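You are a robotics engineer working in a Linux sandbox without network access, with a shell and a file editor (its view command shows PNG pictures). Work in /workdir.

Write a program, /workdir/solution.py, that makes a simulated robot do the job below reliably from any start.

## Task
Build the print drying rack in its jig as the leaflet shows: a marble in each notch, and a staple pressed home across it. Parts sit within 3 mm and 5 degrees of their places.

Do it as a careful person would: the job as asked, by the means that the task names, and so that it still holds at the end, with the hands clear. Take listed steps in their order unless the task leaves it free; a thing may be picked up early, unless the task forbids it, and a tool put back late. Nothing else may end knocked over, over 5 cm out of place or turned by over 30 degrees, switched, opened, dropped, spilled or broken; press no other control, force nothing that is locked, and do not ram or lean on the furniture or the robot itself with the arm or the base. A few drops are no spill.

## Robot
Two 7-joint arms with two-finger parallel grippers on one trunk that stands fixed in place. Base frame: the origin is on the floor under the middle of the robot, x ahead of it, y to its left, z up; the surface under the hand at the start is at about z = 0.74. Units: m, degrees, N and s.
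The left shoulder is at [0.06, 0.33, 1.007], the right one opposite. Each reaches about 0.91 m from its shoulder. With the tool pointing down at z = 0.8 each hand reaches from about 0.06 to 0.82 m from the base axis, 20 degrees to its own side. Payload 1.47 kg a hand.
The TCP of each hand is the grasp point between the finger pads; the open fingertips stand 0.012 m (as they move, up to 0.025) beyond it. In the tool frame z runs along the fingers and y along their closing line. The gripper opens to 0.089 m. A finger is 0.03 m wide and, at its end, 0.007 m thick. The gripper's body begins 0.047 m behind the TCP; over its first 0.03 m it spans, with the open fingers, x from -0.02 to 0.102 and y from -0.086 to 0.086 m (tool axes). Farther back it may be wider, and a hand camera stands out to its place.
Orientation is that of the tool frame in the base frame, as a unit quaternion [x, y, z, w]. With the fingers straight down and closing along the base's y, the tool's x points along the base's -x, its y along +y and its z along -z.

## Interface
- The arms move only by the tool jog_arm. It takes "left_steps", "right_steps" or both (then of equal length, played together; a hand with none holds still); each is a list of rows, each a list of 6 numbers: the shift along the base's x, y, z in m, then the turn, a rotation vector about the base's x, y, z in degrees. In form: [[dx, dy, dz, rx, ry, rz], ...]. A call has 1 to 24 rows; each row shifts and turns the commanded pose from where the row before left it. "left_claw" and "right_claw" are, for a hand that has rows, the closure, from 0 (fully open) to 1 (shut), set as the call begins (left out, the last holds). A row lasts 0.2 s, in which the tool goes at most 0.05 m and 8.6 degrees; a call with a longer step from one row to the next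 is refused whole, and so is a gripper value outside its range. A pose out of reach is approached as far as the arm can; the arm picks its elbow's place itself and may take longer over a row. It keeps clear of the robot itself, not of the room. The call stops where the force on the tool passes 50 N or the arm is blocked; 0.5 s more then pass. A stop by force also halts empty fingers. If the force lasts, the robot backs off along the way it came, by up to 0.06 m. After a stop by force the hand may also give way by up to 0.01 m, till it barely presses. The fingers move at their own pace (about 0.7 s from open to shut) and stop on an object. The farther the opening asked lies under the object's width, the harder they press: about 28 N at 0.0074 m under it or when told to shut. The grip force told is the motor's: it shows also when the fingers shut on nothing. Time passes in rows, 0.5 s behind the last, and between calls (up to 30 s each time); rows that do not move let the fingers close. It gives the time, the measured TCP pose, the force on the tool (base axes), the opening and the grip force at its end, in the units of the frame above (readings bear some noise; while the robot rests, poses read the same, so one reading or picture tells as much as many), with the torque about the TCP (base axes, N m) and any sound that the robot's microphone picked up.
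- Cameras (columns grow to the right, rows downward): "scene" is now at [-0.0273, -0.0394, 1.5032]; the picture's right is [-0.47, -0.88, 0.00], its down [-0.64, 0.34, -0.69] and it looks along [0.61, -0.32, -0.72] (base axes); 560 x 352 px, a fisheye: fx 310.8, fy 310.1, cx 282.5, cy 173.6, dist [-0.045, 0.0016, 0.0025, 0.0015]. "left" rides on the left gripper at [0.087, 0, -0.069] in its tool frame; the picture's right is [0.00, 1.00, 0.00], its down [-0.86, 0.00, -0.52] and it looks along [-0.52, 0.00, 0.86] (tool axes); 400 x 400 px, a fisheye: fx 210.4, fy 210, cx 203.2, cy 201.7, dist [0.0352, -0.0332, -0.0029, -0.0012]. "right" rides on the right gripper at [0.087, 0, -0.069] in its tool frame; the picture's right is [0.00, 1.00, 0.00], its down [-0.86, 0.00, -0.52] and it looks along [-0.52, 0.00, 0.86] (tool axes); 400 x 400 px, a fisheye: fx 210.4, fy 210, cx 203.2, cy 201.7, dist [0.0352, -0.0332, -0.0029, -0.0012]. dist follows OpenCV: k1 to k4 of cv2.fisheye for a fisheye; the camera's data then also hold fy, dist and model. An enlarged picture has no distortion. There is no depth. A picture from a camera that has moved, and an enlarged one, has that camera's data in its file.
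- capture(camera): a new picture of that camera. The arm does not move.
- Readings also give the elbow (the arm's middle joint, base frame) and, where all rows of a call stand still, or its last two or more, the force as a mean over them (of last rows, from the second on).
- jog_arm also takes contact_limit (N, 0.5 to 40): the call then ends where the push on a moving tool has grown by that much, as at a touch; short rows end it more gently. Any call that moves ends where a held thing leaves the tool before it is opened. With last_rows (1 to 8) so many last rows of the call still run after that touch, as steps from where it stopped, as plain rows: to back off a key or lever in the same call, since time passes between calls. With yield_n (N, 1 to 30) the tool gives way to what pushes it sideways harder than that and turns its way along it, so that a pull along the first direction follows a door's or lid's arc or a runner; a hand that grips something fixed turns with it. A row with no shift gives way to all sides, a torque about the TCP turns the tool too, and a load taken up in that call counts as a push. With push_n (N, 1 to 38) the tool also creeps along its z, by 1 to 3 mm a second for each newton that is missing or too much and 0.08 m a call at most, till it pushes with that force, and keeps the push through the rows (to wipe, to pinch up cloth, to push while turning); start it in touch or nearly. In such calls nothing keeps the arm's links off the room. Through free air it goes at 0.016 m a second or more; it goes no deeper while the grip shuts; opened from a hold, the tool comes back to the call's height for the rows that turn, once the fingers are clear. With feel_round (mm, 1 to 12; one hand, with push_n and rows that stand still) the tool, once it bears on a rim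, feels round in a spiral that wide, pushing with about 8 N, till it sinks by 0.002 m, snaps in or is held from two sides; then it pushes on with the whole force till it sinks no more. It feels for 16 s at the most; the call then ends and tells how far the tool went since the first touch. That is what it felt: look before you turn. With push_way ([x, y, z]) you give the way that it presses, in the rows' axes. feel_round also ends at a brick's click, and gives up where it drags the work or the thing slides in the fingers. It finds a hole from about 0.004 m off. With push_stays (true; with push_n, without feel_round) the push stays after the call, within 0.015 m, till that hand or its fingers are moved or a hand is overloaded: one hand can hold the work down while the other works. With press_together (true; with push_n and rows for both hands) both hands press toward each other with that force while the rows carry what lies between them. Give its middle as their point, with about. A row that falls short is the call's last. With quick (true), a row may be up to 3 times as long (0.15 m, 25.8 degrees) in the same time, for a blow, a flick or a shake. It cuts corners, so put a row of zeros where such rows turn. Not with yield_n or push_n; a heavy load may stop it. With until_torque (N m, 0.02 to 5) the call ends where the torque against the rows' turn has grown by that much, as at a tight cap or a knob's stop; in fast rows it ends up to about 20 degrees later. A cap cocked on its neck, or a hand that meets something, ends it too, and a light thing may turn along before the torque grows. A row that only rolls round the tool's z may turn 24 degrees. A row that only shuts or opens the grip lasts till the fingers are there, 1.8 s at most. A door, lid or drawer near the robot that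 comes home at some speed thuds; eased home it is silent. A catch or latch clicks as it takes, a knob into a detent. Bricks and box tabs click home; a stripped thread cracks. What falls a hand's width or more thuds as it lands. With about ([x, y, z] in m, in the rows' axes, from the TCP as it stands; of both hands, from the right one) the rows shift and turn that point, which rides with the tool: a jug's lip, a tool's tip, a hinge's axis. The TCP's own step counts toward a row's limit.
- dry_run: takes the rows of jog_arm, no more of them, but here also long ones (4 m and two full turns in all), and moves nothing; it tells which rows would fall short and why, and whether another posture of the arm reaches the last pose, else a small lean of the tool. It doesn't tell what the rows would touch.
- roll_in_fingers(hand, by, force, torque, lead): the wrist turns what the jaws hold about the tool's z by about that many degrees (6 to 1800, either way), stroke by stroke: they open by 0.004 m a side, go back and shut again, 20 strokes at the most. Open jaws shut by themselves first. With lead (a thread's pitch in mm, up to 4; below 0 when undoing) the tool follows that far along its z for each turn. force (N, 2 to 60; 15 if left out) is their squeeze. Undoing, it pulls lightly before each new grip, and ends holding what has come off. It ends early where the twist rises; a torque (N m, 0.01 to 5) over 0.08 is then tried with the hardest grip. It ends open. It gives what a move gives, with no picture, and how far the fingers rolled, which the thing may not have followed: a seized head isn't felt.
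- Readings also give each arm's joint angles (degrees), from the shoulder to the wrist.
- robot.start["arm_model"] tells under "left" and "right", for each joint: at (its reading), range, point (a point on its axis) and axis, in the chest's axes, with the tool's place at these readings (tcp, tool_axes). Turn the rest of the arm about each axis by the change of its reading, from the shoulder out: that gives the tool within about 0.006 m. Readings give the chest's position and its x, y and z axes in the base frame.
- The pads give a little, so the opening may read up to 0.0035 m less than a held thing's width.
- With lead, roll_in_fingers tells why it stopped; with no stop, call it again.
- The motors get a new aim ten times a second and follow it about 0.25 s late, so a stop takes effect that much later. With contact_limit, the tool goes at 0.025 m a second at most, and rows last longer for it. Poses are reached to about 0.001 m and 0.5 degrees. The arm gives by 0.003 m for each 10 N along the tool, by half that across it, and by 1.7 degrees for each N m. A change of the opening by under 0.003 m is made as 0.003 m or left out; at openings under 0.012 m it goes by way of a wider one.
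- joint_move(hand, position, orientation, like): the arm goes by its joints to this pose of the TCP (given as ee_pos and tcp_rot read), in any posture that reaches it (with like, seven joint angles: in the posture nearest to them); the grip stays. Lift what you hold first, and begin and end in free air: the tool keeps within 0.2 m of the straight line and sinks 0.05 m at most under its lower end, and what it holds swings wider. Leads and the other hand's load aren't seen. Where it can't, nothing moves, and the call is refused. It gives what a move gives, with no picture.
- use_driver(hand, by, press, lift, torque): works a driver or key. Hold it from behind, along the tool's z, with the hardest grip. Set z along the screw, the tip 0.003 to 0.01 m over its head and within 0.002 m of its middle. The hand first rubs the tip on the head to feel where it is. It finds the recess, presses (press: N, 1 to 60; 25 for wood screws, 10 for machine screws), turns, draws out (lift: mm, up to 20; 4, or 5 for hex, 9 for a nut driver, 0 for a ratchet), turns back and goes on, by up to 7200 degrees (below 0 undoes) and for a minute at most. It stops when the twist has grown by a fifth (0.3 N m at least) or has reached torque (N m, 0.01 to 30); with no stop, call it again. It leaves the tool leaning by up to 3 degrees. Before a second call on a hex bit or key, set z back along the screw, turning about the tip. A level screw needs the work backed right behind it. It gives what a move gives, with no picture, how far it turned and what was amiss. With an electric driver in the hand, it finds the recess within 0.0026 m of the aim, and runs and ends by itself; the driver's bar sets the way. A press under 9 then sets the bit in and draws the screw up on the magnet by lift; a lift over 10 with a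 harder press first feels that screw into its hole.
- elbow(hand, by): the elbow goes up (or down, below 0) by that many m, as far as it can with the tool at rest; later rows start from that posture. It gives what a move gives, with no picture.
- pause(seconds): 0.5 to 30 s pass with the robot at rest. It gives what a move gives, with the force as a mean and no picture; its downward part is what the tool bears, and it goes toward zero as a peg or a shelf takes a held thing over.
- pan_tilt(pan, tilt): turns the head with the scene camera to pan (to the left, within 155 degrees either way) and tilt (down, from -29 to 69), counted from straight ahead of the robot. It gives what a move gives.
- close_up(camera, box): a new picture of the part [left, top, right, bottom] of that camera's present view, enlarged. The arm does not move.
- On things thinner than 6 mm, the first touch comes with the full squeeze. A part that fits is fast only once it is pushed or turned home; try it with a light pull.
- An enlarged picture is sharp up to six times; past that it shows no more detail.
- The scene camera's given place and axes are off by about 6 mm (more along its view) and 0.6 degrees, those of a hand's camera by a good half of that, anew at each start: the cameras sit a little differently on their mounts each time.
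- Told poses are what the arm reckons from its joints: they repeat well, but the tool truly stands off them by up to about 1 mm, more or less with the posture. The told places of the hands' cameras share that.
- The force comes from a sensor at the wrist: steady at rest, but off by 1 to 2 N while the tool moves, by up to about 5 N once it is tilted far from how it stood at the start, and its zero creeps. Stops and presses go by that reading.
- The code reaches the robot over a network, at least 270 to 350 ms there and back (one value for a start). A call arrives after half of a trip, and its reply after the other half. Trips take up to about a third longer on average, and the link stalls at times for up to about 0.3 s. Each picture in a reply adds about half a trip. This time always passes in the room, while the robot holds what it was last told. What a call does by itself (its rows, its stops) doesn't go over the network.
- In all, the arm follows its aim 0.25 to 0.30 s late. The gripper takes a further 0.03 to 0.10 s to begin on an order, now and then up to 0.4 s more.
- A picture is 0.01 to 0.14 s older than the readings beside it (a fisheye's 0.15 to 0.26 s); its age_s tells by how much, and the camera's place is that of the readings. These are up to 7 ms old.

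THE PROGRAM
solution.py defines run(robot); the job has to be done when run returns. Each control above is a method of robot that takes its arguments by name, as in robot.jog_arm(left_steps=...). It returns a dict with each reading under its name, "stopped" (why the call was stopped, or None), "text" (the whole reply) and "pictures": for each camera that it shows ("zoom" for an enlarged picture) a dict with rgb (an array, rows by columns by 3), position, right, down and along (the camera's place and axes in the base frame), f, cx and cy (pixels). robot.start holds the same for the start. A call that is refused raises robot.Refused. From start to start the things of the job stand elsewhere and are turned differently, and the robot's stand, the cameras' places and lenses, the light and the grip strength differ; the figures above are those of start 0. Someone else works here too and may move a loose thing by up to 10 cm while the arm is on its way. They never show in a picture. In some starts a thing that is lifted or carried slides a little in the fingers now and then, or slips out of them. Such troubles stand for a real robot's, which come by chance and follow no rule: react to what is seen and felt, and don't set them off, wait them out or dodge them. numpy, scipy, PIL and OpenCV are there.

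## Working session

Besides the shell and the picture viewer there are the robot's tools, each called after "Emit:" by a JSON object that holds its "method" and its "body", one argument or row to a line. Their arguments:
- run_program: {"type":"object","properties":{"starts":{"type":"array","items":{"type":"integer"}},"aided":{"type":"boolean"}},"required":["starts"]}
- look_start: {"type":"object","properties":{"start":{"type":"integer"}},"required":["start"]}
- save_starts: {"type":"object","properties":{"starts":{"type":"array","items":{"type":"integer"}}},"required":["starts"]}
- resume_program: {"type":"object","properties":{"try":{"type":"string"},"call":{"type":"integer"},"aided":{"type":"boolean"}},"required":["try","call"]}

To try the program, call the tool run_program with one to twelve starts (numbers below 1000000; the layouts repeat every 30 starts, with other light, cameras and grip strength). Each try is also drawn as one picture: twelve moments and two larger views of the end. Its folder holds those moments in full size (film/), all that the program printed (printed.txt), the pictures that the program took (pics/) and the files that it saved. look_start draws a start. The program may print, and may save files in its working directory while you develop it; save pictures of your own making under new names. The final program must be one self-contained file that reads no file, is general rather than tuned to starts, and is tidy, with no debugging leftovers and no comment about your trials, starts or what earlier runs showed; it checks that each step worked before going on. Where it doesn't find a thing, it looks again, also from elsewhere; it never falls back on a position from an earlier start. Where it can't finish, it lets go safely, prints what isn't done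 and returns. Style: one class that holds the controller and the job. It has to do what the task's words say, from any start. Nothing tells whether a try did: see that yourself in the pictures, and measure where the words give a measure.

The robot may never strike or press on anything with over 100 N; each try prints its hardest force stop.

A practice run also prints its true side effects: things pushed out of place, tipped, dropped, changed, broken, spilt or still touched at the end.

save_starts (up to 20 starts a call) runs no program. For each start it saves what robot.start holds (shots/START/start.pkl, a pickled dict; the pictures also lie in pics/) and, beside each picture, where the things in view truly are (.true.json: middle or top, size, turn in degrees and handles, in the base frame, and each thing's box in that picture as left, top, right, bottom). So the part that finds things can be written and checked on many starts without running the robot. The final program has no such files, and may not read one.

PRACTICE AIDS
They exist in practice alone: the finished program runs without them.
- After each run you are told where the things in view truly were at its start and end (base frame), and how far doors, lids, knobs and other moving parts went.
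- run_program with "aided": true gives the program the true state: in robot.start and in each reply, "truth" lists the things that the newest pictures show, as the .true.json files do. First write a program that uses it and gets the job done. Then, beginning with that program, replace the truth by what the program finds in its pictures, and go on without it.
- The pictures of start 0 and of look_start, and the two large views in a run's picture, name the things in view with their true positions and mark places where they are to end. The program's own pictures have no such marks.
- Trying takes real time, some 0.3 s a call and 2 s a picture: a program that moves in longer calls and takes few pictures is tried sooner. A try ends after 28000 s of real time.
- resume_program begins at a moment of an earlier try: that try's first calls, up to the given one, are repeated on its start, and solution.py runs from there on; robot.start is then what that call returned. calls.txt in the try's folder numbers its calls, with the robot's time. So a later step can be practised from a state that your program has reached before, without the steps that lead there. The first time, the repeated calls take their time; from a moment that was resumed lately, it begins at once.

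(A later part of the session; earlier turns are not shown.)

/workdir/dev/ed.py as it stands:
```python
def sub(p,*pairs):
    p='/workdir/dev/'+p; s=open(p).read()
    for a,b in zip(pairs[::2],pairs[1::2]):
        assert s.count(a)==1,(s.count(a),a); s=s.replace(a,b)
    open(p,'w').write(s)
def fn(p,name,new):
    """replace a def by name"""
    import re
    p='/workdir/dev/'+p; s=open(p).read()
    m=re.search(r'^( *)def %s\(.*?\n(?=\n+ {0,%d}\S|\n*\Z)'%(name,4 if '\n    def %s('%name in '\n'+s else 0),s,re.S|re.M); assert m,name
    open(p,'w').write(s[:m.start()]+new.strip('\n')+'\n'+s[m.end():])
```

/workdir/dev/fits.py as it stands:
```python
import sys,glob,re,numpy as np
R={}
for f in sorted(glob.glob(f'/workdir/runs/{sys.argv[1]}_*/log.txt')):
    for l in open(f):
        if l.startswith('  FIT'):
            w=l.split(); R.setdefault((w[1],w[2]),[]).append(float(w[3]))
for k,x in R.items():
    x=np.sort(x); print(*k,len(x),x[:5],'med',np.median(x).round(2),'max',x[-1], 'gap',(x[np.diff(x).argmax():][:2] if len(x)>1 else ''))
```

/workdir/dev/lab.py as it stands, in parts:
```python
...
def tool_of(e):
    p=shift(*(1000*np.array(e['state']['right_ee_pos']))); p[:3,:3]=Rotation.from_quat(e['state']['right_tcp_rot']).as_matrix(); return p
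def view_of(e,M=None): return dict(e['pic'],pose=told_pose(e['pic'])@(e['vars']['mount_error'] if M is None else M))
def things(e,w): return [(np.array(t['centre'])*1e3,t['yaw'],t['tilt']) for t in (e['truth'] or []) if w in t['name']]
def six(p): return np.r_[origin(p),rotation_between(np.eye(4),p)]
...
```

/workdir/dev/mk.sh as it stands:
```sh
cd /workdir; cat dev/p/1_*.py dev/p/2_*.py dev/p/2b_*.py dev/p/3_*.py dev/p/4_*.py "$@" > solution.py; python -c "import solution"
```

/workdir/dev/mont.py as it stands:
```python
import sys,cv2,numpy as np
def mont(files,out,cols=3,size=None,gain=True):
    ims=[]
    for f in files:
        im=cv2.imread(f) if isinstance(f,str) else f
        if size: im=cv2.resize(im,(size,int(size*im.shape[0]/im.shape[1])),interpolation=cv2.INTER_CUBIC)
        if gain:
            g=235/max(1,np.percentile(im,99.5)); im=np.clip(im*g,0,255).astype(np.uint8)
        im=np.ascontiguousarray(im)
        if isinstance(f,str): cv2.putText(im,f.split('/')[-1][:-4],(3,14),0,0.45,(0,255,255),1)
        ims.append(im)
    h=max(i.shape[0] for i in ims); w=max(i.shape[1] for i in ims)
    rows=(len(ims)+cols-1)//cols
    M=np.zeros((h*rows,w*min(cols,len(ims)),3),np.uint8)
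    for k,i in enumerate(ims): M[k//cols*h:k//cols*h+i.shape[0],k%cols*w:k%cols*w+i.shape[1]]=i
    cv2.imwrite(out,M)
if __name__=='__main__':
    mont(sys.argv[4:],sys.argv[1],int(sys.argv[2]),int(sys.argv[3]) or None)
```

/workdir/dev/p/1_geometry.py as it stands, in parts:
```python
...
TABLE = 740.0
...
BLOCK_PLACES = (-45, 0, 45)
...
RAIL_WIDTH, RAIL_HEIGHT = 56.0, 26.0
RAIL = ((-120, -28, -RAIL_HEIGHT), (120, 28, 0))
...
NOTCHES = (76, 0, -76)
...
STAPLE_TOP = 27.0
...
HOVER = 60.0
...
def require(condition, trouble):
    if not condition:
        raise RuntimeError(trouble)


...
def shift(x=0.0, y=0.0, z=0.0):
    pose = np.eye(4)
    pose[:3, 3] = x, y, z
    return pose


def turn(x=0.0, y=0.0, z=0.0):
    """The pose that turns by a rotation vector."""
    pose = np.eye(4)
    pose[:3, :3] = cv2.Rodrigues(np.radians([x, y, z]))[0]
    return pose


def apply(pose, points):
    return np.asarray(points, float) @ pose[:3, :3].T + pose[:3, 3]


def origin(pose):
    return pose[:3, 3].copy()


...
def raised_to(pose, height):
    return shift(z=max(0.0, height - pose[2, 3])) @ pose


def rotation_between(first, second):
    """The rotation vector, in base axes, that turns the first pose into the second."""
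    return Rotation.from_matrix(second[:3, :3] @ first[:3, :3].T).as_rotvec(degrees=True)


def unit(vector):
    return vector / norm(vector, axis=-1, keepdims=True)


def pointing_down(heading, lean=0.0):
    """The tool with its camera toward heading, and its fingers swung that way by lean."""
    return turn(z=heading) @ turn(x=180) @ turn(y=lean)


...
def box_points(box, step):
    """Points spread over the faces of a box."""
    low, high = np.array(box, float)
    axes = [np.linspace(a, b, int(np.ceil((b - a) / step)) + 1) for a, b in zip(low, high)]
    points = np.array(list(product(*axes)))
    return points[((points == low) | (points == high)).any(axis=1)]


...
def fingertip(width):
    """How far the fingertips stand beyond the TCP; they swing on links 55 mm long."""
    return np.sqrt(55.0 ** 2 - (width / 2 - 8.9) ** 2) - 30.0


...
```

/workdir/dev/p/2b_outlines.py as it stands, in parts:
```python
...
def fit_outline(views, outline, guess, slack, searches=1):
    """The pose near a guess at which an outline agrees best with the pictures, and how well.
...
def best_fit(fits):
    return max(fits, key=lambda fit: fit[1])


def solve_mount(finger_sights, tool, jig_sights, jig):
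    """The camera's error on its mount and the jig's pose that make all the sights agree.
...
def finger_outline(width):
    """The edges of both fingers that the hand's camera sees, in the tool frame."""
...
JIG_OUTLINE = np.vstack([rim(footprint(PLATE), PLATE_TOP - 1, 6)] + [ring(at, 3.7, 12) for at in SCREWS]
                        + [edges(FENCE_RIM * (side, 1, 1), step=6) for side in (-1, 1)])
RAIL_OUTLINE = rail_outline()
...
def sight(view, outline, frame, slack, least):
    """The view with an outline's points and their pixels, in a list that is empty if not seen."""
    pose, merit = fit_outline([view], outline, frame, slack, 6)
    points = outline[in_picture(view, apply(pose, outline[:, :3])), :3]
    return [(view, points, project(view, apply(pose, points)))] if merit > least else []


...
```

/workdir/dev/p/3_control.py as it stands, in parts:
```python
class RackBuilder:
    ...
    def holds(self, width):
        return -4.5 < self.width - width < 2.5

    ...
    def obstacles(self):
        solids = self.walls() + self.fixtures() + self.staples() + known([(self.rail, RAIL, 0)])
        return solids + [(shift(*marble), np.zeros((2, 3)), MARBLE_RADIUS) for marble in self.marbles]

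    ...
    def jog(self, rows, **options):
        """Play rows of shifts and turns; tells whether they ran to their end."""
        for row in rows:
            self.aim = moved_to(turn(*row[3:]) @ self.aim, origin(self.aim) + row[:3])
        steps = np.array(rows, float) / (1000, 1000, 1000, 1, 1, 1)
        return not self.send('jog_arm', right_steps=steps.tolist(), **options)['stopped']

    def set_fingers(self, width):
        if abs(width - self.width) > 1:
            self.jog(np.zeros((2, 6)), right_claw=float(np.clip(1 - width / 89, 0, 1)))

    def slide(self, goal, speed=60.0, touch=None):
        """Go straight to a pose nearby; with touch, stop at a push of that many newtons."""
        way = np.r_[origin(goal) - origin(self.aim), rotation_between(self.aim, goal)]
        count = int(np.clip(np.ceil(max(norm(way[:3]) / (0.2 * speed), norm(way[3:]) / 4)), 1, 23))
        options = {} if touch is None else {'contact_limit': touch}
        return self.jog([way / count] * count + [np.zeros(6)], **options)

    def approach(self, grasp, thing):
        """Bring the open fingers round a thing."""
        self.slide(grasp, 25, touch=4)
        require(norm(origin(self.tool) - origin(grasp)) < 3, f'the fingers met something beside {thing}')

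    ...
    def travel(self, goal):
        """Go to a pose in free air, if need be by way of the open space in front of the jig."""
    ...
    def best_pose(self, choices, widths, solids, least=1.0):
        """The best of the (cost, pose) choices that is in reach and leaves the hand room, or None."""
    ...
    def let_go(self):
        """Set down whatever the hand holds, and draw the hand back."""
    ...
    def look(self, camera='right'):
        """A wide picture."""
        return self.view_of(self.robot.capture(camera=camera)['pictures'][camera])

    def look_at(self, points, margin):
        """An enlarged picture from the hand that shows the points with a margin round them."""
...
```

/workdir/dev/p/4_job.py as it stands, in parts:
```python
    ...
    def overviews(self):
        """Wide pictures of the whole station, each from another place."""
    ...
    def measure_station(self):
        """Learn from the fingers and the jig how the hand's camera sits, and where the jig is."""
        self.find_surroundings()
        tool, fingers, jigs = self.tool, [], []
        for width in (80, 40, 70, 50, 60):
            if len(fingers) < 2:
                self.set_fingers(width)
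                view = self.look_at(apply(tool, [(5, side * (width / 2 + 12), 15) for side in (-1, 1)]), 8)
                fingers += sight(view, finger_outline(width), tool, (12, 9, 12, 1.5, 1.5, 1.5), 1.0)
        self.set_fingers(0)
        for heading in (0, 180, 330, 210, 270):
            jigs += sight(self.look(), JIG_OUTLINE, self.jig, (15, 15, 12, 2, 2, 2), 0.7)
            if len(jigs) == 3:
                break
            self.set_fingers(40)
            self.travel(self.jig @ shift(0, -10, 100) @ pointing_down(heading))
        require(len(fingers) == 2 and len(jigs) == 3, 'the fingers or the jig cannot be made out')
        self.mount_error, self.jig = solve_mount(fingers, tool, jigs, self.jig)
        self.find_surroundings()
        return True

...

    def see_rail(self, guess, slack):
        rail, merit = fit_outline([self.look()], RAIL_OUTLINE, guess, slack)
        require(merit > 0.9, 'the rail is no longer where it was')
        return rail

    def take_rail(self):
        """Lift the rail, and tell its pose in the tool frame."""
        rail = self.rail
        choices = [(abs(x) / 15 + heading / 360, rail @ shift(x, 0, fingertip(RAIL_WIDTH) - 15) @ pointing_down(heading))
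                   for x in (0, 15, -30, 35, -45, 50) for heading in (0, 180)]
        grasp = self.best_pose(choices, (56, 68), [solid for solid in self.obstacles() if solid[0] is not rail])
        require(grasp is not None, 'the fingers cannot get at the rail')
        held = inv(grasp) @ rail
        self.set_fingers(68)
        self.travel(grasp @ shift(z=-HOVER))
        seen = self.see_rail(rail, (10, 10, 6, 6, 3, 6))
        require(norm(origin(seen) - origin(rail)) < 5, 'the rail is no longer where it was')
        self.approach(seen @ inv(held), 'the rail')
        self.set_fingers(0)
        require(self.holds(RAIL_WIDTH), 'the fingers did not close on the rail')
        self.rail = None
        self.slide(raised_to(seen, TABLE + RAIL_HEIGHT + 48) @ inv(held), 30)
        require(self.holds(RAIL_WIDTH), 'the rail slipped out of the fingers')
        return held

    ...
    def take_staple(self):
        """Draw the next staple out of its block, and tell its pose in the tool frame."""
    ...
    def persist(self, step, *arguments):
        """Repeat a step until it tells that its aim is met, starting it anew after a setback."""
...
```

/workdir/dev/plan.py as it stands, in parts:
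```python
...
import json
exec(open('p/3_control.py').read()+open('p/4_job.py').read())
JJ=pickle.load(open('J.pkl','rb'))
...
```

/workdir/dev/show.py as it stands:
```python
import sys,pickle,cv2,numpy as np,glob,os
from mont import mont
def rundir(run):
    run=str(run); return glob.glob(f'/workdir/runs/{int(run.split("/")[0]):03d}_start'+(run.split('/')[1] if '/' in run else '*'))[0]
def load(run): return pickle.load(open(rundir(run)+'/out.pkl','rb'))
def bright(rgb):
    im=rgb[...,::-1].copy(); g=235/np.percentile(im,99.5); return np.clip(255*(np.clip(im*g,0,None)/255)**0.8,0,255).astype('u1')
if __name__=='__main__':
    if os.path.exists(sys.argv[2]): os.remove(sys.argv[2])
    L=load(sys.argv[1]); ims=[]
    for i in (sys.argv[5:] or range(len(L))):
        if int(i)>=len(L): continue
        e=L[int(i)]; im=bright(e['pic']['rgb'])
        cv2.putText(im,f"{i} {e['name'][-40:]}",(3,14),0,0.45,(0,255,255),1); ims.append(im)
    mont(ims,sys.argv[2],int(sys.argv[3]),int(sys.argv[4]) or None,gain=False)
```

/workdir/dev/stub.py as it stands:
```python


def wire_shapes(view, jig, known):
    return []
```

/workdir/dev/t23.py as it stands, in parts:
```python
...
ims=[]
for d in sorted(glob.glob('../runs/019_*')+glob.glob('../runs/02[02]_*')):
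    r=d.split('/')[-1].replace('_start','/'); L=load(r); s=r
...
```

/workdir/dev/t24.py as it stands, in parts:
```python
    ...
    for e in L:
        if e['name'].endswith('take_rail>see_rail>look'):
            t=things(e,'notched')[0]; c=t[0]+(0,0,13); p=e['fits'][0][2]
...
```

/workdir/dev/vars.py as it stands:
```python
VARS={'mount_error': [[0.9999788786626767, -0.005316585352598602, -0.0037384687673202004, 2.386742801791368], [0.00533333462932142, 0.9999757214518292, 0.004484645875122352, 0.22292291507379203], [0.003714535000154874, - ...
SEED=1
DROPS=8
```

```bash
cd /workdir/dev; cat > t25.py <<'EOF'
from lab import *
from multiprocessing import Pool
def one(d):
    r=d.split('/')[-1].replace('_start','/'); L=load(r); s=r
    F=[e for e in L if any(f[0]=='sight' and len(f[1])==120 for f in e.get('fits',[]))]
    G=[e for e in L if e['name'] in('measure_station>look','find_station>look','find_station>overviews>look')][:3]
    if len(F)<2: return r
    tool=tool_of(F[0]); jig=G[-1]['vars']['jig']; M=np.eye(4)
    close=[e for e in L if e['name'].endswith('take_rail>see_rail>look')][0]
    over=[e for e in L if e['name'].endswith('seat_rail>survey>overviews>look')][0]
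    for it,k in enumerate((1,0.3,0.3)):
        fs=sum([sight(view_of(e,M),finger_outline(w),tool,k*np.array((18,12,18,2,2,2)),0.7) for e,w in zip(F,(80,40))],[])
        js=sum([sight(view_of(e,M),JIG_OUTLINE,jig,k*np.array((20,20,20,2.5,2.5,2.5)),0.6) for e in G],[])
        M,jig=solve_mount(fs,tool,js,jig); s+=f' | {len(fs)}{len(js)}'
        for e in (over,close):
            t=things(e,'notched')[0]; c=t[0]+(0,0,13); p=fit_outline([view_of(e,M)],RAIL_OUTLINE,shift(*c)@turn(z=t[1]),(8,8,8,5,3,3),2)[0]
            s+=' %.1f'%norm(origin(p)-c)
        if it!=1: s+=' '+' '.join('%.1f'%x for x in six(M))
    return s
with Pool(2) as P:
    for s in P.imap(one,sorted(glob.glob('../runs/02[24]_*')+glob.glob('../runs/019_*'))): print(s,flush=True)
EOF
OMP_NUM_THREADS=1 python t25.py
```

```text
019/31 | 23 1.0 0.6 -3.4 3.9 -4.9 -0.3 0.5 -0.1 | 23 1.0 0.6 | 23 1.0 0.6 -3.5 3.9 -4.9 -0.3 0.5 -0.2
019/32 | 23 1.2 0.2 -1.1 -0.3 -0.9 -0.2 0.7 0.0 | 23 1.2 0.3 | 23 1.2 0.3 -1.1 -0.4 -1.0 -0.2 0.7 0.0
019/40 | 23 1.5 0.7 0.9 1.5 -3.6 0.1 -0.3 0.0 | 23 1.5 0.7 | 23 1.6 0.7 0.9 1.5 -3.6 0.1 -0.3 0.0
019/43 | 23 1.0 0.8 2.7 0.5 0.4 -0.2 -0.3 0.2 | 23 0.9 0.9 | 23 0.9 0.9 2.7 0.5 0.3 -0.2 -0.3 0.2
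019/49 | 23 0.4 0.8 1.9 2.6 5.3 -0.1 0.4 -0.3 | 23 0.4 0.9 | 23 0.5 0.8 1.9 2.6 5.3 -0.1 0.4 -0.3
019/54 | 23 1.1 0.5 -3.8 1.8 9.3 0.1 0.4 -0.0 | 23 1.1 0.5 | 23 1.1 0.5 -3.7 1.8 9.3 0.1 0.4 -0.0
022/60 | 23 0.4 0.6 0.2 -0.5 -5.5 0.2 0.6 0.0 | 23 0.5 0.7 | 23 0.4 0.7 0.2 -0.5 -5.5 0.2 0.6 0.0
022/63 | 23 1.6 6.2 2.4 0.7 3.1 0.2 -0.1 0.5 | 23 1.6 6.2 | 23 1.6 6.3 2.4 0.7 3.2 0.2 -0.1 0.5
022/64 | 23 0.5 1.0 3.8 1.9 5.3 0.4 0.1 -0.5 | 23 0.5 1.0 | 23 0.4 1.0 3.8 1.8 5.2 0.4 0.1 -0.4
022/65 | 23 0.6 0.5 1.1 -0.5 1.3 0.2 0.1 0.2 | 23 0.6 0.6 | 23 0.6 0.6 1.1 -0.6 1.3 0.2 0.1 0.2
022/67 | 23 1.8 0.7 -5.4 3.3 -2.9 -0.4 0.2 0.2 | 23 1.8 0.7 | 23 1.8 0.7 -5.4 3.3 -2.9 -0.4 0.2 0.2
022/68
022/69 | 23 0.6 0.8 -2.6 -0.7 -5.2 0.0 0.0 -0.3 | 23 0.6 0.8 | 23 0.6 0.8 -2.6 -0.8 -5.2 0.0 0.0 -0.3
022/74 | 23 1.0 1.3 -2.0 0.4 -4.3 -0.4 0.5 0.2 | 23 0.9 1.3 | 23 1.0 1.3 -2.1 0.4 -4.3 -0.4 0.5 0.2
024/68 | 23 0.7 0.6 0.6 1.0 -6.5 0.0 0.6 0.2 | 23 0.5 0.6 | 23 0.7 0.6 0.5 1.0 -6.6 -0.0 0.6 0.1
024/75 | 23 0.6 0.5 0.4 3.3 13.0 0.3 0.5 -0.1 | 23 0.6 0.5 | 23 0.6 0.5 0.5 3.3 13.0 0.3 0.5 -0.1
024/77 | 23 1.3 1.0 -4.3 1.4 -1.1 -0.1 0.4 0.1 | 23 1.3 1.0 | 23 1.3 1.0 -4.3 1.4 -1.1 -0.1 0.4 0.1
024/78 | 23 0.3 0.6 1.9 4.0 -7.0 -0.1 0.3 -0.3 | 23 0.4 0.6 | 23 0.3 0.6 1.9 4.0 -7.0 -0.1 0.3 -0.3
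024/81 | 23 1.0 0.3 -0.7 1.0 5.6 0.0 0.7 0.4 | 23 1.0 0.3 | 23 1.0 0.3 -0.7 1.0 5.6 -0.0 0.7 0.4
024/82 | 23 2.1 0.5 -1.0 0.0 0.7 0.1 0.9 0.1 | 23 2.1 0.5 | 23 2.1 0.4 -1.1 -0.0 0.7 0.1 0.9 0.1
024/83 | 23 0.4 0.6 -1.3 -0.1 -0.0 0.1 -0.0 0.2 | 23 0.4 0.7 | 23 0.4 0.6 -1.3 -0.1 -0.1 0.1 -0.0 0.2
024/85 | 23 0.8 0.4 -1.3 4.3 -5.4 0.0 0.3 -0.3 | 23 0.8 0.4 | 23 0.7 0.4 -1.2 4.2 -5.4 0.0 0.3 -0.3
024/86 | 23 0.8 1.0 1.4 1.2 2.6 0.1 0.1 0.2 | 23 0.8 1.1 | 23 0.8 1.1 1.4 1.2 2.5 0.1 0.1 0.2
024/87 | 23 0.7 1.5 -4.2 2.8 -0.6 0.2 0.6 -0.1 | 23 0.8 1.5 | 23 0.8 1.5 -4.2 2.8 -0.6 0.2 0.6 -0.1
024/88 | 23 1.2 0.2 1.4 -2.4 -9.9 -0.4 0.7 0.2 | 23 1.2 0.1 | 23 1.2 0.2 1.4 -2.5 -9.9 -0.4 0.7 0.2
024/89 | 23 0.5 0.5 -0.1 -0.1 -2.0 -0.1 0.4 0.2 | 23 0.5 0.5 | 23 0.4 0.5 -0.1 -0.2 -2.0 -0.1 0.4 0.2
```

```bash
cd /workdir/dev; cat > /tmp/e.py <<'EOF'
import sys; sys.path.insert(0,'/workdir/dev')
from ed import *
J='p/4_job.py'; C='p/3_control.py'; O='p/2b_outlines.py'
sub(J,"(12, 9, 12, 1.5, 1.5, 1.5), 1.0)","(20, 14, 22, 2, 2, 2), 1.0)","(15, 15, 12, 2, 2, 2), 0.7)","(25, 25, 25, 2.5, 2.5, 2.5), 0.7)")
sub(O,"fit_outline([view], outline, frame, slack, 6)","fit_outline([view], outline, frame, slack, 12)")
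fn(J,'see_rail','''
    def see_rail(self, guess, slack):
        """The rail's pose near a guess, which may be out by a notch."""
        view = self.look()
        rail, merit = best_fit(fit_outline([view], RAIL_OUTLINE, guess @ shift(x), slack, 2) for x in NOTCHES)
        require(merit > 0.9, 'the rail is no longer where it was')
        return rail

    def rail_grasp(self):
        grip = self.rail @ shift(z=fingertip(RAIL_WIDTH) - 15)
        choices = [(abs(x) / 15 + heading / 360, grip @ shift(x) @ pointing_down(heading))
                   for x in (0, 15, -30, 35, -45, 50) for heading in (0, 180)]
        others = [solid for solid in self.obstacles() if solid[0] is not self.rail]
        grasp = self.best_pose(choices, (56, 68), others)
        require(grasp is not None, 'the fingers cannot get at the rail')
        return grasp
''')
fn(J,'take_rail','''
    def take_rail(self):
        """Lift the rail, and tell its pose in the tool frame."""
        self.set_fingers(68)
        for _ in range(4):
            planned, grasp = self.rail, self.rail_grasp()
            self.travel(grasp @ shift(z=-HOVER))
            self.rail = seen = self.see_rail(planned, (12, 12, 6, 6, 3, 6))
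            if norm(origin(seen) - origin(planned)) < 4:
                held = inv(grasp) @ planned
                self.approach(seen @ inv(held), 'the rail')
                self.set_fingers(0)
                require(self.holds(RAIL_WIDTH), 'the fingers did not close on the rail')
                self.rail = None
                self.slide(raised_to(seen, TABLE + RAIL_HEIGHT + 48) @ inv(held), 30)
                require(self.holds(RAIL_WIDTH), 'the rail slipped out of the fingers')
                return held
        raise RuntimeError('the rail does not lie still')
''')
EOF
python /tmp/e.py; cat e7.py mkdrop.py; grep -n "take_staple>set_fingers\|take_staple>travel" ../runs/024_start83/log.txt | head -3; grep -l "slipped out" ../runs/*/log.txt; python -c "
from lab import *
L=load('24/83'); print({e['pic']['rgb'].shape for e in L})"
```

```text
class Aided(RackBuilder):
    def stray_truth(s):
        L=[x for x in s.robot.things('staple') if distance(x[0],s.staples())>4]
        return L[0] if L else None
    def find_stray_staple(s):
        x=None
        for k,view in zip(range(7),s.overviews()):
            x=s.stray_truth() or x
            if x is not None: s.look_at(x[0]+s.rng.uniform(-25,25,3)*(1,1,0),60); break
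        print('STRAY',None if x is None else (apply(inv(s.jig),x[0]),x[1],x[2])); assert x is not None
        for yaw in (0,180):
            st=s.see_staple(shift(x[0][0],x[0][1],758)@turn(z=x[1]+yaw)@turn(x=90)@shift(z=9))
            if st is not None: print('SEEN',apply(st,(0,0,-9))-x[0],np.degrees(np.arccos(st[2,2]))); return st
        require(0,'not seen')
    def build(s):
        for k,v in VARS.items(): setattr(s,k,np.array(v))
        s.marbles=[]; s.rng=rng=np.random.default_rng(SEED); s.set_fingers(62)
        s.stocked=[s.staple_block@shift(0,y,STAPLE_TOP-1.5) for y in BLOCK_PLACES]; held=None
        for i in range(DROPS):
            if held is None:
                if not s.stocked: break
                s.take_staple()
            f=rng.uniform(0,1); p=(1-f)*np.array([-200,rng.choice([-85,-40,5]),87])+f*np.array([rng.choice(NOTCHES),-3,90])
            s.travel(s.jig@shift(*p)@pointing_down(270+rng.uniform(-30,30))); s.set_fingers(62); print('DROP',p); held=None
            for k in range(2):
                try: held=s.take_stray_staple(); break
                except RuntimeError: s.let_go()
            if held is None:
                next(s.overviews()); x=s.stray_truth(); print('SETBACK GAVE UP')
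                if x: s.fitted.append(shift(*x[0])@turn(z=x[1]))
            else:
                H=s.rail@shift(0,HOLE_LINE)
                if (inv(s.jig)@H@inv(held))[1,0]>0: H=H@turn(z=180)
                s.travel(H@shift(z=LEG_LENGTH+20)@inv(held))
                try: s.aim_staple(H,held); print('SETBACK ok')
                except RuntimeError: pass
from lab import *
r,seed,n=sys.argv[1:4]; L=load(r); e=next(e for e in L if e['name'].startswith('fit_staple'))
open('vars.py','w').write('\nVARS=%r\nSEED=%s\nDROPS=%s\n'%({k:v.tolist() for k,v in e['vars'].items()},seed,n)); print(rundir(r),e['n'])
os.system('bash mk.sh dev/vars.py dev/e7.py dev/rec.py')
263:#114 t213.5 fit_staple>take_staple>set_fingers [ 583.  -248.5  833.1] F [0.1 0.  0.4] w 62.5 0.2 
264:#115 t219.6 fit_staple>take_staple>travel>swing [500.1 -56.1 821.4] F [0.1 0.1 0.6] w 62.5 0.0 
307:#141 t298.6 fit_staple>take_staple>set_fingers [ 582.4 -172.3  833.3] F [ 0.1  0.  -0.2] w 61.9 0.1 
{(400, 400, 3), (352, 560, 3)}
```

```bash
cd /workdir; grep -H "SETBACK" runs/*/log.txt runs/*/printed.txt 2>/dev/null | sed 's/runs\///; s/\/[a-z]*.txt:SETBACK//' | sort | uniq -c | cut -c1-120 | grep -v "024_start75\|022_start68\|^ *[0-9]* 021" | head -40; grep -il "leaves\|left the\|slip" runs/*/log.txt runs/*/printed.txt | tr '\n' ' '; grep -h "STOP" runs/0{19,20,22,24}*/log.txt | grep -v "changed by as much" | cut -c1-220 | head
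```

```text
      1 008_start0 BUMP
      1 008_start0 LOST rail
      1 008_start7 LOST staple
      1 008_start7 the arm was stopped on its way
      1 009_start31 LOST rail
      1 009_start36 the arm was stopped on its way
      1 009_start38 the arm has no clear way
      8 009_start41 no grasp
      5 009_start43 no grasp
    241 018_start36 no loose marble was found
    240 018_start41 no loose marble was found
      1 019_start31 the arm was stopped on its way
      7 019_start43 the fingers cannot get at a marble
      1 020_start50 the fingers met something beside the rail
      1 022_start63 the rail is no longer where it was
      1 024_start85 the fingers met something beside the rail
runs/009_start31/log.txt runs/009_start36/log.txt runs/009_start38/log.txt runs/012_start31/log.txt runs/014_start31/log.txt runs/019_start31/log.txt runs/007_start3/printed.txt runs/008_start0/printed.txt runs/008_start7/printed.txt #25 t51.1 seat_rail>lower_rail>travel>swing [ 524.5 -253.2  835.3] F [ 1.1  1.  -0.4] w 0.0 19.3 STOP stopped (right hand): the held thing left the tool; the commanded pose is now the measured one
```

```bash
cd /workdir/dev; cat > e8.py <<'EOF'

class Aided(RackBuilder):
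    drops=0
    def take_rail(s):
        T=s.robot.things('notched'); d=inv(s.jig)@s.rail
        print('RAIL est',origin(d),rotation_between(np.eye(4),d),'tilt',np.degrees(np.arccos(d[2,2])).round(),'true',T and (T[0][0]-apply(s.rail,(0,0,-13)),T[0][1:]))
        return super().take_rail()
    def lower_rail(s,held,seat):
        if not hasattr(s,'rng'): s.rng=np.random.default_rng(int(1e5*abs(s.mount_error[2,3])))
        if s.drops>=7: return super().lower_rail(held,seat)
        s.drops+=1; r=s.rng; s.load=apply(held,box_points(RAIL,20)); f=r.uniform(0,0.7)
        p=shift(z=35)@seat@shift(f*r.uniform(-100,80),-140*f)@turn(z=f*r.choice([-20,20,-180,180]))
        print('DROP',origin(inv(seat)@p),rotation_between(seat,p))
        s.travel(p@inv(held))
        s.jog([np.r_[unit(origin(seat)-origin(p))[:2]*15*f,0,0,0,0]]*4,right_claw=0.3); s.set_fingers(0)
        s.let_go()
    def build(s):
        for f in (s.park_left_hand,s.find_jig,s.measure_station,s.seat_rail): s.persist(f)
        print('SETBACK ok')
EOF
bash mk.sh dev/stub.py dev/e8.py dev/rec.py
```

```text
(no output)
```

Emit:
{"method": "run_program", "body": {
  "starts": [0,7,36,83],
  "aided": true
}}

```text
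start 0: the program ran to its end; ended at 384 s after 195 calls; force stops 0; side effects: none; picture: runs/025_start0/film.png
truly, at the start (base frame, m): notched rail middle [0.437, -0.227, 0.753], turned 58.0 degrees; blue marble middle [0.646, -0.314, 0.75], turned -158.0 degrees; blue marble middle [0.604, -0.108, 0.759], turned -129.0 degrees; blue marble middle [0.609, -0.212, 0.759], turned 47.0 degrees; wire staple middle [0.5, -0.005, 0.757], turned -90.0 degrees; wire staple middle [0.545, -0.005, 0.757], turned -90.0 degrees; wire staple middle [0.59, -0.005, 0.757], turned -90.0 degrees; white sample box right front ear middle [0.478, 0.187, 0.741], turned to -0.0 degrees (shut 90.0, open 0.0); blue bundle middle [0.565, 0.105, 0.748], turned 0.0 degrees; white sample box right side middle [0.565, 0.187, 0.741], turned to 0.0 degrees (shut 90.0, open 0.0); white sample box wall top middle [0.447, 0.34, 0.741], turned to -0.0 degrees (shut 90.0, open 0.0); white sample box inner wall middle [0.418, 0.34, 0.741], turned to -0.0 degrees (shut 90.0, open 0.0); white sample box front wall middle [0.477, 0.34, 0.741], turned to -0.0 degrees (shut 90.0, open 0.0); white sample box right back ear middle [0.653, 0.187, 0.741], turned to 0.0 degrees (shut 90.0, open 0.0); white sample box middle [0.565, 0.34, 0.741], turned -90.0 degrees; drying rack leaflet middle [0.798, -0.248, 0.873], turned -96.0 degrees
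truly, at the end (base frame, m): notched rail middle [0.585, -0.206, 0.762], turned -90.0 degrees; blue marble middle [0.646, -0.314, 0.75], turned -158.0 degrees; blue marble middle [0.545, -0.395, 0.762], turned -98.0 degrees; blue marble middle [0.5, -0.395, 0.762], turned -14.0 degrees; wire staple middle [0.5, -0.005, 0.757], turned -90.0 degrees; wire staple middle [0.545, -0.005, 0.757], turned -90.0 degrees; wire staple middle [0.59, -0.005, 0.757], turned -90.0 degrees; drying rack leaflet middle [0.798, -0.248, 0.873], turned -96.0 degrees; white sample box inner wall middle [0.418, 0.34, 0.741], turned to -0.0 degrees (shut 90.0, open 0.0); white sample box wall top middle [0.447, 0.34, 0.741], turned to -0.0 degrees (shut 90.0, open 0.0); white sample box front wall middle [0.477, 0.34, 0.741], turned to -0.0 degrees (shut 90.0, open 0.0); white sample box right front ear middle [0.478, 0.187, 0.741], turned to -0.0 degrees (shut 90.0, open 0.0); white sample box middle [0.565, 0.34, 0.741], turned -90.0 degrees; white sample box right side middle [0.565, 0.187, 0.741], turned to 0.0 degrees (shut 90.0, open 0.0); blue bundle middle [0.565, 0.105, 0.748], turned 0.0 degrees; white sample box left front ear middle [0.478, 0.493, 0.741], turned to -0.0 degrees (shut 90.0, open 0.0)
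truly, parts that move: white sample box right front ear turns from 90 (shut) to 0 (open) degrees: -0 at the start, -0 to -0 on the way, -0 at the end; white sample box right side turns from 90 (shut) to 0 (open) degrees: 0 at the start, 0 to 0 on the way, 0 at the end; white sample box wall top turns from 90 (shut) to 0 (open) degrees: -0 at the start, -0 to -0 on the way, -0 at the end; white sample box inner wall turns from 90 (shut) to 0 (open) degrees: -0 at the start, -0 to -0 on the way, -0 at the end; white sample box front wall turns from 90 (shut) to 0 (open) degrees: -0 at the start, -0 to -0 on the way, -0 at the end; white sample box right back ear turns from 90 (shut) to 0 (open) degrees: 0 at the start, 0 to 0 on the way, 0 at the end; white sample box left front ear turns from 90 (shut) to 0 (open) degrees: -0 at the start, -0 to -0 on the way, -0 at the end; white sample box right lid wing turns from 90 (shut) to 0 (open) degrees: 0 at the start, 0 to 0 on the way, 0 at the end
195;379.1;the rail is no longer where it was;ok

start 7: the program ran to its end; ended at 380 s after 180 calls; force stops 0; side effects: none; picture: runs/025_start7/film.png
truly, at the start (base frame, m): notched rail middle [0.474, -0.308, 0.753], turned 87.0 degrees; blue marble middle [0.568, -0.545, 0.75], turned -21.0 degrees; blue marble middle [0.599, -0.263, 0.759], turned -15.0 degrees; blue marble middle [0.571, -0.436, 0.75], turned -164.0 degrees; wire staple middle [0.55, -0.105, 0.757], turned -90.0 degrees; white sample box right front ear middle [0.528, 0.087, 0.741], turned to -0.0 degrees (shut 90.0, open 0.0); blue bundle middle [0.615, 0.005, 0.748], turned 0.0 degrees; white sample box inner wall middle [0.468, 0.24, 0.741], turned to -0.0 degrees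 (shut 90.0, open 0.0); white sample box right side middle [0.615, 0.087, 0.741], turned to 0.0 degrees (shut 90.0, open 0.0); white sample box wall top middle [0.497, 0.24, 0.741], turned to -0.0 degrees (shut 90.0, open 0.0); white sample box front wall middle [0.527, 0.24, 0.741], turned to -0.0 degrees (shut 90.0, open 0.0)
truly, at the end (base frame, m): notched rail middle [0.635, -0.304, 0.762], turned -90.0 degrees; blue marble middle [0.568, -0.545, 0.75], turned -21.0 degrees; blue marble middle [0.55, -0.495, 0.762], turned -67.0 degrees; blue marble middle [0.571, -0.436, 0.75], turned -164.0 degrees; wire staple middle [0.55, -0.105, 0.757], turned -90.0 degrees; wire staple middle [0.595, -0.105, 0.757], turned -90.0 degrees; wire staple middle [0.64, -0.105, 0.757], turned -90.0 degrees; drying rack leaflet middle [0.799, -0.345, 0.873], turned -92.0 degrees; white sample box inner wall middle [0.468, 0.24, 0.741], turned to -0.0 degrees (shut 90.0, open 0.0); white sample box wall top middle [0.497, 0.24, 0.741], turned to -0.0 degrees (shut 90.0, open 0.0); white sample box front wall middle [0.527, 0.24, 0.741], turned to -0.0 degrees (shut 90.0, open 0.0); white sample box left front ear middle [0.528, 0.393, 0.741], turned to -0.0 degrees (shut 90.0, open 0.0); white sample box right front ear middle [0.528, 0.087, 0.741], turned to -0.0 degrees (shut 90.0, open 0.0); white sample box middle [0.615, 0.24, 0.741], turned -90.0 degrees; blue bundle middle [0.615, 0.005, 0.748], turned 0.0 degrees; white sample box left side middle [0.615, 0.393, 0.741], turned to 0.0 degrees (shut 90.0, open 0.0)
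truly, parts that move: white sample box right front ear turns from 90 (shut) to 0 (open) degrees: -0 at the start, -0 to -0 on the way, -0 at the end; white sample box inner wall turns from 90 (shut) to 0 (open) degrees: -0 at the start, -0 to -0 on the way, -0 at the end; white sample box right side turns from 90 (shut) to 0 (open) degrees: 0 at the start, 0 to 0 on the way, 0 at the end; white sample box wall top turns from 90 (shut) to 0 (open) degrees: -0 at the start, -0 to -0 on the way, -0 at the end; white sample box front wall turns from 90 (shut) to 0 (open) degrees: -0 at the start, -0 to -0 on the way, -0 at the end; white sample box left front ear turns from 90 (shut) to 0 (open) degrees: -0 at the start, -0 to -0 on the way, -0 at the end; white sample box left side turns from 90 (shut) to 0 (open) degrees: 0 at the start, 0 to 0 on the way, 0 at the end; white sample box right back ear turns from 90 (shut) to 0 (open) degrees: 0 at the start, 0 to 0 on the way, 0 at the end
180;373.7;the rail slipped out of the fingers;ok

start 36: the program ran to its end; ended at 289 s after 150 calls; force stops 0; side effects: none; picture: runs/025_start36/film.png
truly, at the start (base frame, m): notched rail middle [0.379, -0.35, 0.753], turned -109.0 degrees; blue marble middle [0.592, -0.409, 0.75], turned -18.0 degrees; blue marble middle [0.677, -0.316, 0.75], turned -4.0 degrees; blue marble middle [0.612, -0.343, 0.75], turned -144.0 degrees; wire staple middle [0.45, -0.005, 0.757], turned -90.0 degrees; wire staple middle [0.495, -0.005, 0.757], turned -90.0 degrees; wire staple middle [0.54, -0.005, 0.757], turned -90.0 degrees; blue bundle middle [0.515, 0.105, 0.748], turned 0.0 degrees; white sample box right front ear middle [0.428, 0.187, 0.741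], turned to -0.0 degrees (shut 90.0, open 0.0); white sample box right side middle [0.515, 0.187, 0.741], turned to 0.0 degrees (shut 90.0, open 0.0); white sample box right back ear middle [0.603, 0.187, 0.741], turned to 0.0 degrees (shut 90.0, open 0.0); white sample box right lid wing middle [0.689, 0.199, 0.741], turned to 0.0 degrees (shut 90.0, open 0.0); white sample box front wall middle [0.427, 0.34, 0.741], turned to -0.0 degrees (shut 90.0, open 0.0); white sample box middle [0.515, 0.34, 0.741], turned -90.0 degrees; white sample box wall top middle [0.397, 0.34, 0.741], turned to -0.0 degrees (shut 90.0, open 0.0); white sample box inner wall middle [0.368, 0.34, 0.741], turned to -0.0 degrees (shut 90.0, open 0.0)
truly, at the end (base frame, m): notched rail middle [0.535, -0.205, 0.762], turned -90.0 degrees; blue marble middle [0.592, -0.409, 0.75], turned -18.0 degrees; blue marble middle [0.677, -0.316, 0.75], turned -4.0 degrees; blue marble middle [0.612, -0.343, 0.75], turned -144.0 degrees; wire staple middle [0.45, -0.005, 0.757], turned -90.0 degrees; wire staple middle [0.495, -0.005, 0.757], turned -90.0 degrees; wire staple middle [0.54, -0.005, 0.757], turned -90.0 degrees; drying rack leaflet middle [0.785, -0.252, 0.873], turned -79.0 degrees; white sample box inner wall middle [0.368, 0.34, 0.741], turned to -0.0 degrees (shut 90.0, open 0.0); white sample box wall top middle [0.397, 0.34, 0.741], turned to -0.0 degrees (shut 90.0, open 0.0); white sample box front wall middle [0.427, 0.34, 0.741], turned to -0.0 degrees (shut 90.0, open 0.0); white sample box right front ear middle [0.428, 0.187, 0.741], turned to -0.0 degrees (shut 90.0, open 0.0); white sample box middle [0.515, 0.34, 0.741], turned -90.0 degrees; white sample box right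 side middle [0.515, 0.187, 0.741], turned to 0.0 degrees (shut 90.0, open 0.0); blue bundle middle [0.515, 0.105, 0.748], turned 0.0 degrees; white sample box left front ear middle [0.428, 0.493, 0.741], turned to -0.0 degrees (shut 90.0, open 0.0)
truly, parts that move: white sample box right front ear turns from 90 (shut) to 0 (open) degrees: -0 at the start, -0 to -0 on the way, -0 at the end; white sample box right side turns from 90 (shut) to 0 (open) degrees: 0 at the start, 0 to 0 on the way, 0 at the end; white sample box right back ear turns from 90 (shut) to 0 (open) degrees: 0 at the start, 0 to 0 on the way, 0 at the end; white sample box right lid wing turns from 90 (shut) to 0 (open) degrees: 0 at the start, 0 to 0 on the way, 0 at the end; white sample box front wall turns from 90 (shut) to 0 (open) degrees: -0 at the start, -0 to -0 on the way, -0 at the end; white sample box wall top turns from 90 (shut) to 0 (open) degrees: -0 at the start, -0 to -0 on the way, -0 at the end; white sample box inner wall turns from 90 (shut) to 0 (open) degrees: -0 at the start, -0 to -0 on the way, -0 at the end; white sample box left front ear turns from 90 (shut) to 0 (open) degrees: -0 at the start, -0 to -0 on the way, -0 at the end
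150;283.6;ok

start 83: the program ran to its end; ended at 324 s after 163 calls; force stops 0; side effects: none; picture: runs/025_start83/film.png
truly, at the start (base frame, m): notched rail middle [0.489, -0.238, 0.753], turned -95.0 degrees; blue marble middle [0.618, -0.495, 0.75], turned 142.0 degrees; blue marble middle [0.529, -0.505, 0.75], turned -42.0 degrees; blue marble middle [0.384, -0.205, 0.75], turned -174.0 degrees; wire staple middle [0.5, -0.055, 0.757], turned -90.0 degrees; wire staple middle [0.545, -0.055, 0.757], turned -90.0 degrees; wire staple middle [0.59, -0.055, 0.757], turned -90.0 degrees; blue bundle middle [0.565, 0.055, 0.748], turned 0.0 degrees; white sample box right front ear middle [0.478, 0.137, 0.741], turned to -0.0 degrees (shut 90.0, open 0.0); white sample box right side middle [0.565, 0.137, 0.741], turned to 0.0 degrees (shut 90.0, open 0.0); white sample box right back ear middle [0.653, 0.137, 0.741], turned to 0.0 degrees (shut 90.0, open 0.0); white sample box right lid wing middle [0.739, 0.149, 0.741], turned to 0.0 degrees (shut 90.0, open 0.0); white sample box front wall middle [0.477, 0.29, 0.741], turned to -0.0 degrees (shut 90.0, open 0.0); white sample box wall top middle [0.447, 0.29, 0.741], turned to -0.0 degrees (shut 90.0, open 0.0); white sample box middle [0.565, 0.29, 0.741], turned -90.0 degrees; white sample box inner wall middle [0.418, 0.29, 0.741], turned to -0.0 degrees (shut 90.0, open 0.0)
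truly, at the end (base frame, m): notched rail middle [0.585, -0.255, 0.762], turned -90.0 degrees; blue marble middle [0.618, -0.495, 0.75], turned 142.0 degrees; blue marble middle [0.529, -0.505, 0.75], turned -42.0 degrees; blue marble middle [0.384, -0.205, 0.75], turned -174.0 degrees; wire staple middle [0.5, -0.055, 0.757], turned -90.0 degrees; wire staple middle [0.545, -0.055, 0.757], turned -90.0 degrees; wire staple middle [0.59, -0.055, 0.757], turned -90.0 degrees; drying rack leaflet middle [0.818, -0.293, 0.873], turned -82.0 degrees; white sample box inner wall middle [0.418, 0.29, 0.741], turned to -0.0 degrees (shut 90.0, open 0.0); white sample box wall top middle [0.447, 0.29, 0.741], turned to -0.0 degrees (shut 90.0, open 0.0); white sample box front wall middle [0.477, 0.29, 0.741], turned to -0.0 degrees (shut 90.0, open 0.0); white sample box right front ear middle [0.478, 0.137, 0.741], turned to -0.0 degrees (shut 90.0, open 0.0); white sample box middle [0.565, 0.29, 0.741], turned -90.0 degrees; white sample box left front ear middle [0.478, 0.443, 0.741], turned to -0.0 degrees (shut 90.0, open 0.0); white sample box right side middle [0.565, 0.137, 0.741], turned to 0.0 degrees (shut 90.0, open 0.0); blue bundle middle [0.565, 0.055, 0.748], turned 0.0 degrees
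truly, parts that move: white sample box right front ear turns from 90 (shut) to 0 (open) degrees: -0 at the start, -0 to -0 on the way, -0 at the end; white sample box right side turns from 90 (shut) to 0 (open) degrees: 0 at the start, 0 to 0 on the way, 0 at the end; white sample box right back ear turns from 90 (shut) to 0 (open) degrees: 0 at the start, 0 to 0 on the way, 0 at the end; white sample box right lid wing turns from 90 (shut) to 0 (open) degrees: 0 at the start, 0 to 0 on the way, 0 at the end; white sample box front wall turns from 90 (shut) to 0 (open) degrees: -0 at the start, -0 to -0 on the way, -0 at the end; white sample box wall top turns from 90 (shut) to 0 (open) degrees: -0 at the start, -0 to -0 on the way, -0 at the end; white sample box inner wall turns from 90 (shut) to 0 (open) degrees: -0 at the start, -0 to -0 on the way, -0 at the end; white sample box left front ear turns from 90 (shut) to 0 (open) degrees: -0 at the start, -0 to -0 on the way, -0 at the end
163;318.5;the rail slipped out of the fingers;ok
```

```bash
cd /workdir; for s in 0 7 36 83; do echo == $s; grep -h "^RAIL\|SETBACK\|left the tool\|take_rail.*STOP" runs/025_start$s/log.txt | sed 's/array//g; s/  */ /g' | cut -c1-140; done; cd dev; python fits.py 025 | grep rail;  grep -h "FIT find_rail" ../runs/025_*/log.txt | awk '{print int($4*10)/10}' | sort -n | uniq -c | tr -s ' \n' ' '
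```

```text
== 0
RAIL est [ 21.6 -148.2 24.8] [ 0.5 2.3 147.8] tilt 2.0 true (([0.7, 0.5, 0.3]), (58.0, 0))
RAIL est [-17. -95.2 29.5] [ 4.2 -0.2 10. ] tilt 4.0 true (([1.6, 0.8, 0.5]), (-80.0, 6))
RAIL est [ -1.2 -15.2 44.8] [11.5 3. 7.3] tilt 12.0 true (([ 0.9, 0.4, -0. ]), (-83.0, 13))
RAIL est [ -8.6 -43.8 33.8] [ 0.3 0.6 42. ] tilt 1.0 true (([1.1, 0.9, 0.3]), (-48.0, 0))
RAIL est [ -54.1 -103.7 34.6] [ 0. 4.2 13.4] tilt 4.0 true (([ 1.3, 0.8, -0.5]), (-77.0, 4))
RAIL est [-34.6 -78.7 29.7] [ 8.3 -0.1 1.7] tilt 8.0 true (([1.2, 2.1, 0.3]), (-88.0, 9))
SETBACK the rail is no longer where it was
RAIL est [ -14.6 -139.9 25.2] [-1.2 0.1 -1.8] tilt 1.0 true (([ 0.6, 1.4, -0.1]), (-92.0, 0))
RAIL est [-23.3 -60.2 35.7] [ -0.8 5.5 -63.9] tilt 5.0 true (([1.1, 1.3, 0.4]), (-154.0, 5))
RAIL est [ 41.7 -79.3 32. ] [ 1.9 -3.2 105.8] tilt 3.0 true (([-0.3, 1.5, 0.1]), (16.0, 3))
SETBACK ok
== 7
RAIL est [ 2.7 -161.3 25.9] [ 0.9 0.8 176.6] tilt 1.0 true (([ 0.4, 0.4, -0.6]), (87.0, 0))
RAIL est [ 4.9 -14.8 46.1] [-0.6 0.5 1. ] tilt 1.0 true (([ 0.9, -0.3, 0.3]), (-89.0, 0))
RAIL est [-54.7 -90.3 39.3] [ 7.1 -2.7 118.1] tilt 6.0 true (([ 0.5, -0.2, -0. ]), (28.0, 7))
RAIL est [ 2.5 -44.4 34. ] [ -0.2 -0. -55.8] tilt 0.0 true (([0.4, 0.6, 0.3]), (-146.0, 0))
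RAIL est [ -5.3 -35.4 37.3] [ 5.6 3.4 -37.7] tilt 6.0 true (([ 1. , 0.4, -0. ]), (-127.0, 6))
RAIL est [ -9.5 -34.4 34.4] [ 0.8 0.8 41.8] tilt 1.0 true (([ 0.4, 0.4, -0.1]), (-48.0, 0))
RAIL est [ -65.7 -101.8 38.9] [ 6.9 -3.1 111.2] tilt 6.0 true (([ 1. , -0. , -0.7]), (21.0, 6))
#140 t296.5 seat_rail>take_rail>take_rail>slide [ 532.7 -238.7 819.7] F [ 0. -0.1 -0.4] w 22.8 3.3 STOP stopped in row 7 (right hand): the h
SETBACK the rail slipped out of the fingers
RAIL est [ -62.9 -101.2 39. ] [ 7. -3.2 110.2] tilt 7.0 true (([ 1.3, 0.8, -0.7]), (20.0, 6))
RAIL est [-18.9 -35.7 34.6] [ 0. 0.8 37.7] tilt 1.0 true (([ 0.9, -0. , -0.3]), (-52.0, 0))
SETBACK ok
== 36
RAIL est [ 144.9 -156. 25.7] [ -0. 0.6 -19.3] tilt 1.0 true (([-1. , -0.2, -0.3]), (-109.0, 0))
RAIL est [-0.9 -9.1 45. ] [4.5 2.1 3.4] tilt 5.0 true (([ 0.9, -0. , 0.4]), (-86.0, 5))
RAIL est [-14. -71.8 34.3] [22.9 0.4 1. ] tilt 23.0 true (([0.6, 0.5, 0.1]), (-89.0, 24))
RAIL est [ 10.1 -35. 37.6] [ 4.6 -3.2 37.6] tilt 6.0 true (([ 0.4, 0. , -0.3]), (-53.0, 7))
RAIL est [ 1.1 -14.5 46.2] [ 0.8 0.5 14.2] tilt 1.0 true (([ 0. , -0.6, 0.2]), (-76.0, 0))
RAIL est [-24.8 -74.4 30.1] [ 9.2 -0.1 3.2] tilt 9.0 true (([ 0.1, -0.2, 0.1]), (-87.0, 9))
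RAIL est [ 13.3 -88.6 25.3] [-2.3 0.1 -2.8] tilt 2.0 true (([0.8, 0. , 0.1]), (-93.0, 0))
RAIL est [ 7.6 -11.6 46.5] [ 0.7 0.3 10. ] tilt 1.0 true (([ 0.1, -0.1, -0.1]), (-80.0, 0))
SETBACK ok
== 83
RAIL est [-16.5 -95.8 25.8] [-0.6 0.1 -4.8] tilt 1.0 true (([-0.5, 0.4, -0.6]), (-95.0, 0))
RAIL est [ 25.3 -91.1 31.4] [ 2.2 -2.3 114.6] tilt 3.0 true (([0.2, 0.1, 0.8]), (25.0, 3))
#47 t96.5 seat_rail>take_rail>take_rail>slide [ 493.6 -279.7 820.4] F [ 0.2 0.4 -0.4] w 5.6 3.1 STOP stopped in row 8 (right hand): the held
SETBACK the rail slipped out of the fingers
RAIL est [ 17.7 -90.1 31.8] [ 2.6 -2.3 108.5] tilt 3.0 true (([0.2, 0.6, 0.4]), (19.0, 3))
RAIL est [ -51.5 -105.3 34.2] [-1.3 4.3 -3.9] tilt 4.0 true (([ 1. , 0.5, -0. ]), (-94.0, 4))
RAIL est [-23.8 -74.8 31. ] [ 6.5 -0.3 7.9] tilt 7.0 true (([-0.1, 0.1, 0.1]), (-82.0, 8))
RAIL est [ -3.3 -90.1 25.3] [-0.3 0.1 -2.5] tilt 0.0 true (([-0.2, 0.6, -0. ]), (-93.0, 0))
RAIL est [ 6.5 -62.1 33.4] [ 3.9 -1.6 76.2] tilt 4.0 true (([-0.1, 0.3, -0.2]), (-14.0, 4))
RAIL est [ 6.4 -37.2 39.4] [ 7.9 -3.7 24.8] tilt 9.0 true (([-0. , 0.9, -0.4]), (-66.0, 9))
RAIL est [ 29.7 -61.5 34.8] [25. -0.8 -3.7] tilt 25.0 true (([0.7, 0.1, 0.2]), (-94.0, 26))
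SETBACK ok
find_rail 238 168 [0.25 0.25 0.25 0.25 0.27] med 0.5 max 1.84 gap [0.97 1.62]
 14 0.2 53 0.3 15 0.4 22 0.5 7 0.8 8 0.9 5 1.6 36 1.7 8 1.8 
```

```bash
cd /workdir/dev; cat > e9.py <<'EOF'

class Aided(RackBuilder):
    def build(s):
        for k,v in VARS.items(): setattr(s,k,np.array(v))
        s.marbles=[]; s.rng=rng=np.random.default_rng(SEED); s.set_fingers(62)
        s.stocked=[s.staple_block@shift(0,y,STAPLE_TOP-1.5) for y in BLOCK_PLACES]
        for i in range(DROPS):
            s.take_staple()
            f=(rng.uniform(0.7,1),rng.uniform(0.2,0.7),rng.uniform(0,0.1))[i]; p=(1-f)*np.array([-200,[-85,-40,5][i],87])+f*np.array([NOTCHES[i],-3,90])
            s.travel(s.jig@shift(*p)@pointing_down(270+rng.uniform(-15,15))); s.set_fingers(62); print('DROP',p)
        for view in islice(s.overviews(),1):
            for u,v in product((-230,-130,-30,70),(-130,-30,70)): s.look_at(apply(s.jig,(u,v,18)),80)
EOF
sed -i 's/dev\/e7.py/dev\/stub.py dev\/%s.py/; s/dev\/rec.py.)/dev\/rec.py'"'"'%sys.argv[4])/' mkdrop.py; tail -1 mkdrop.py; python mkdrop.py 24/83 1 3 e9
```

```text
os.system('bash mk.sh dev/vars.py dev/stub.py dev/%s.py dev/rec.py'%sys.argv[4])
/workdir/runs/024_start83 112
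```

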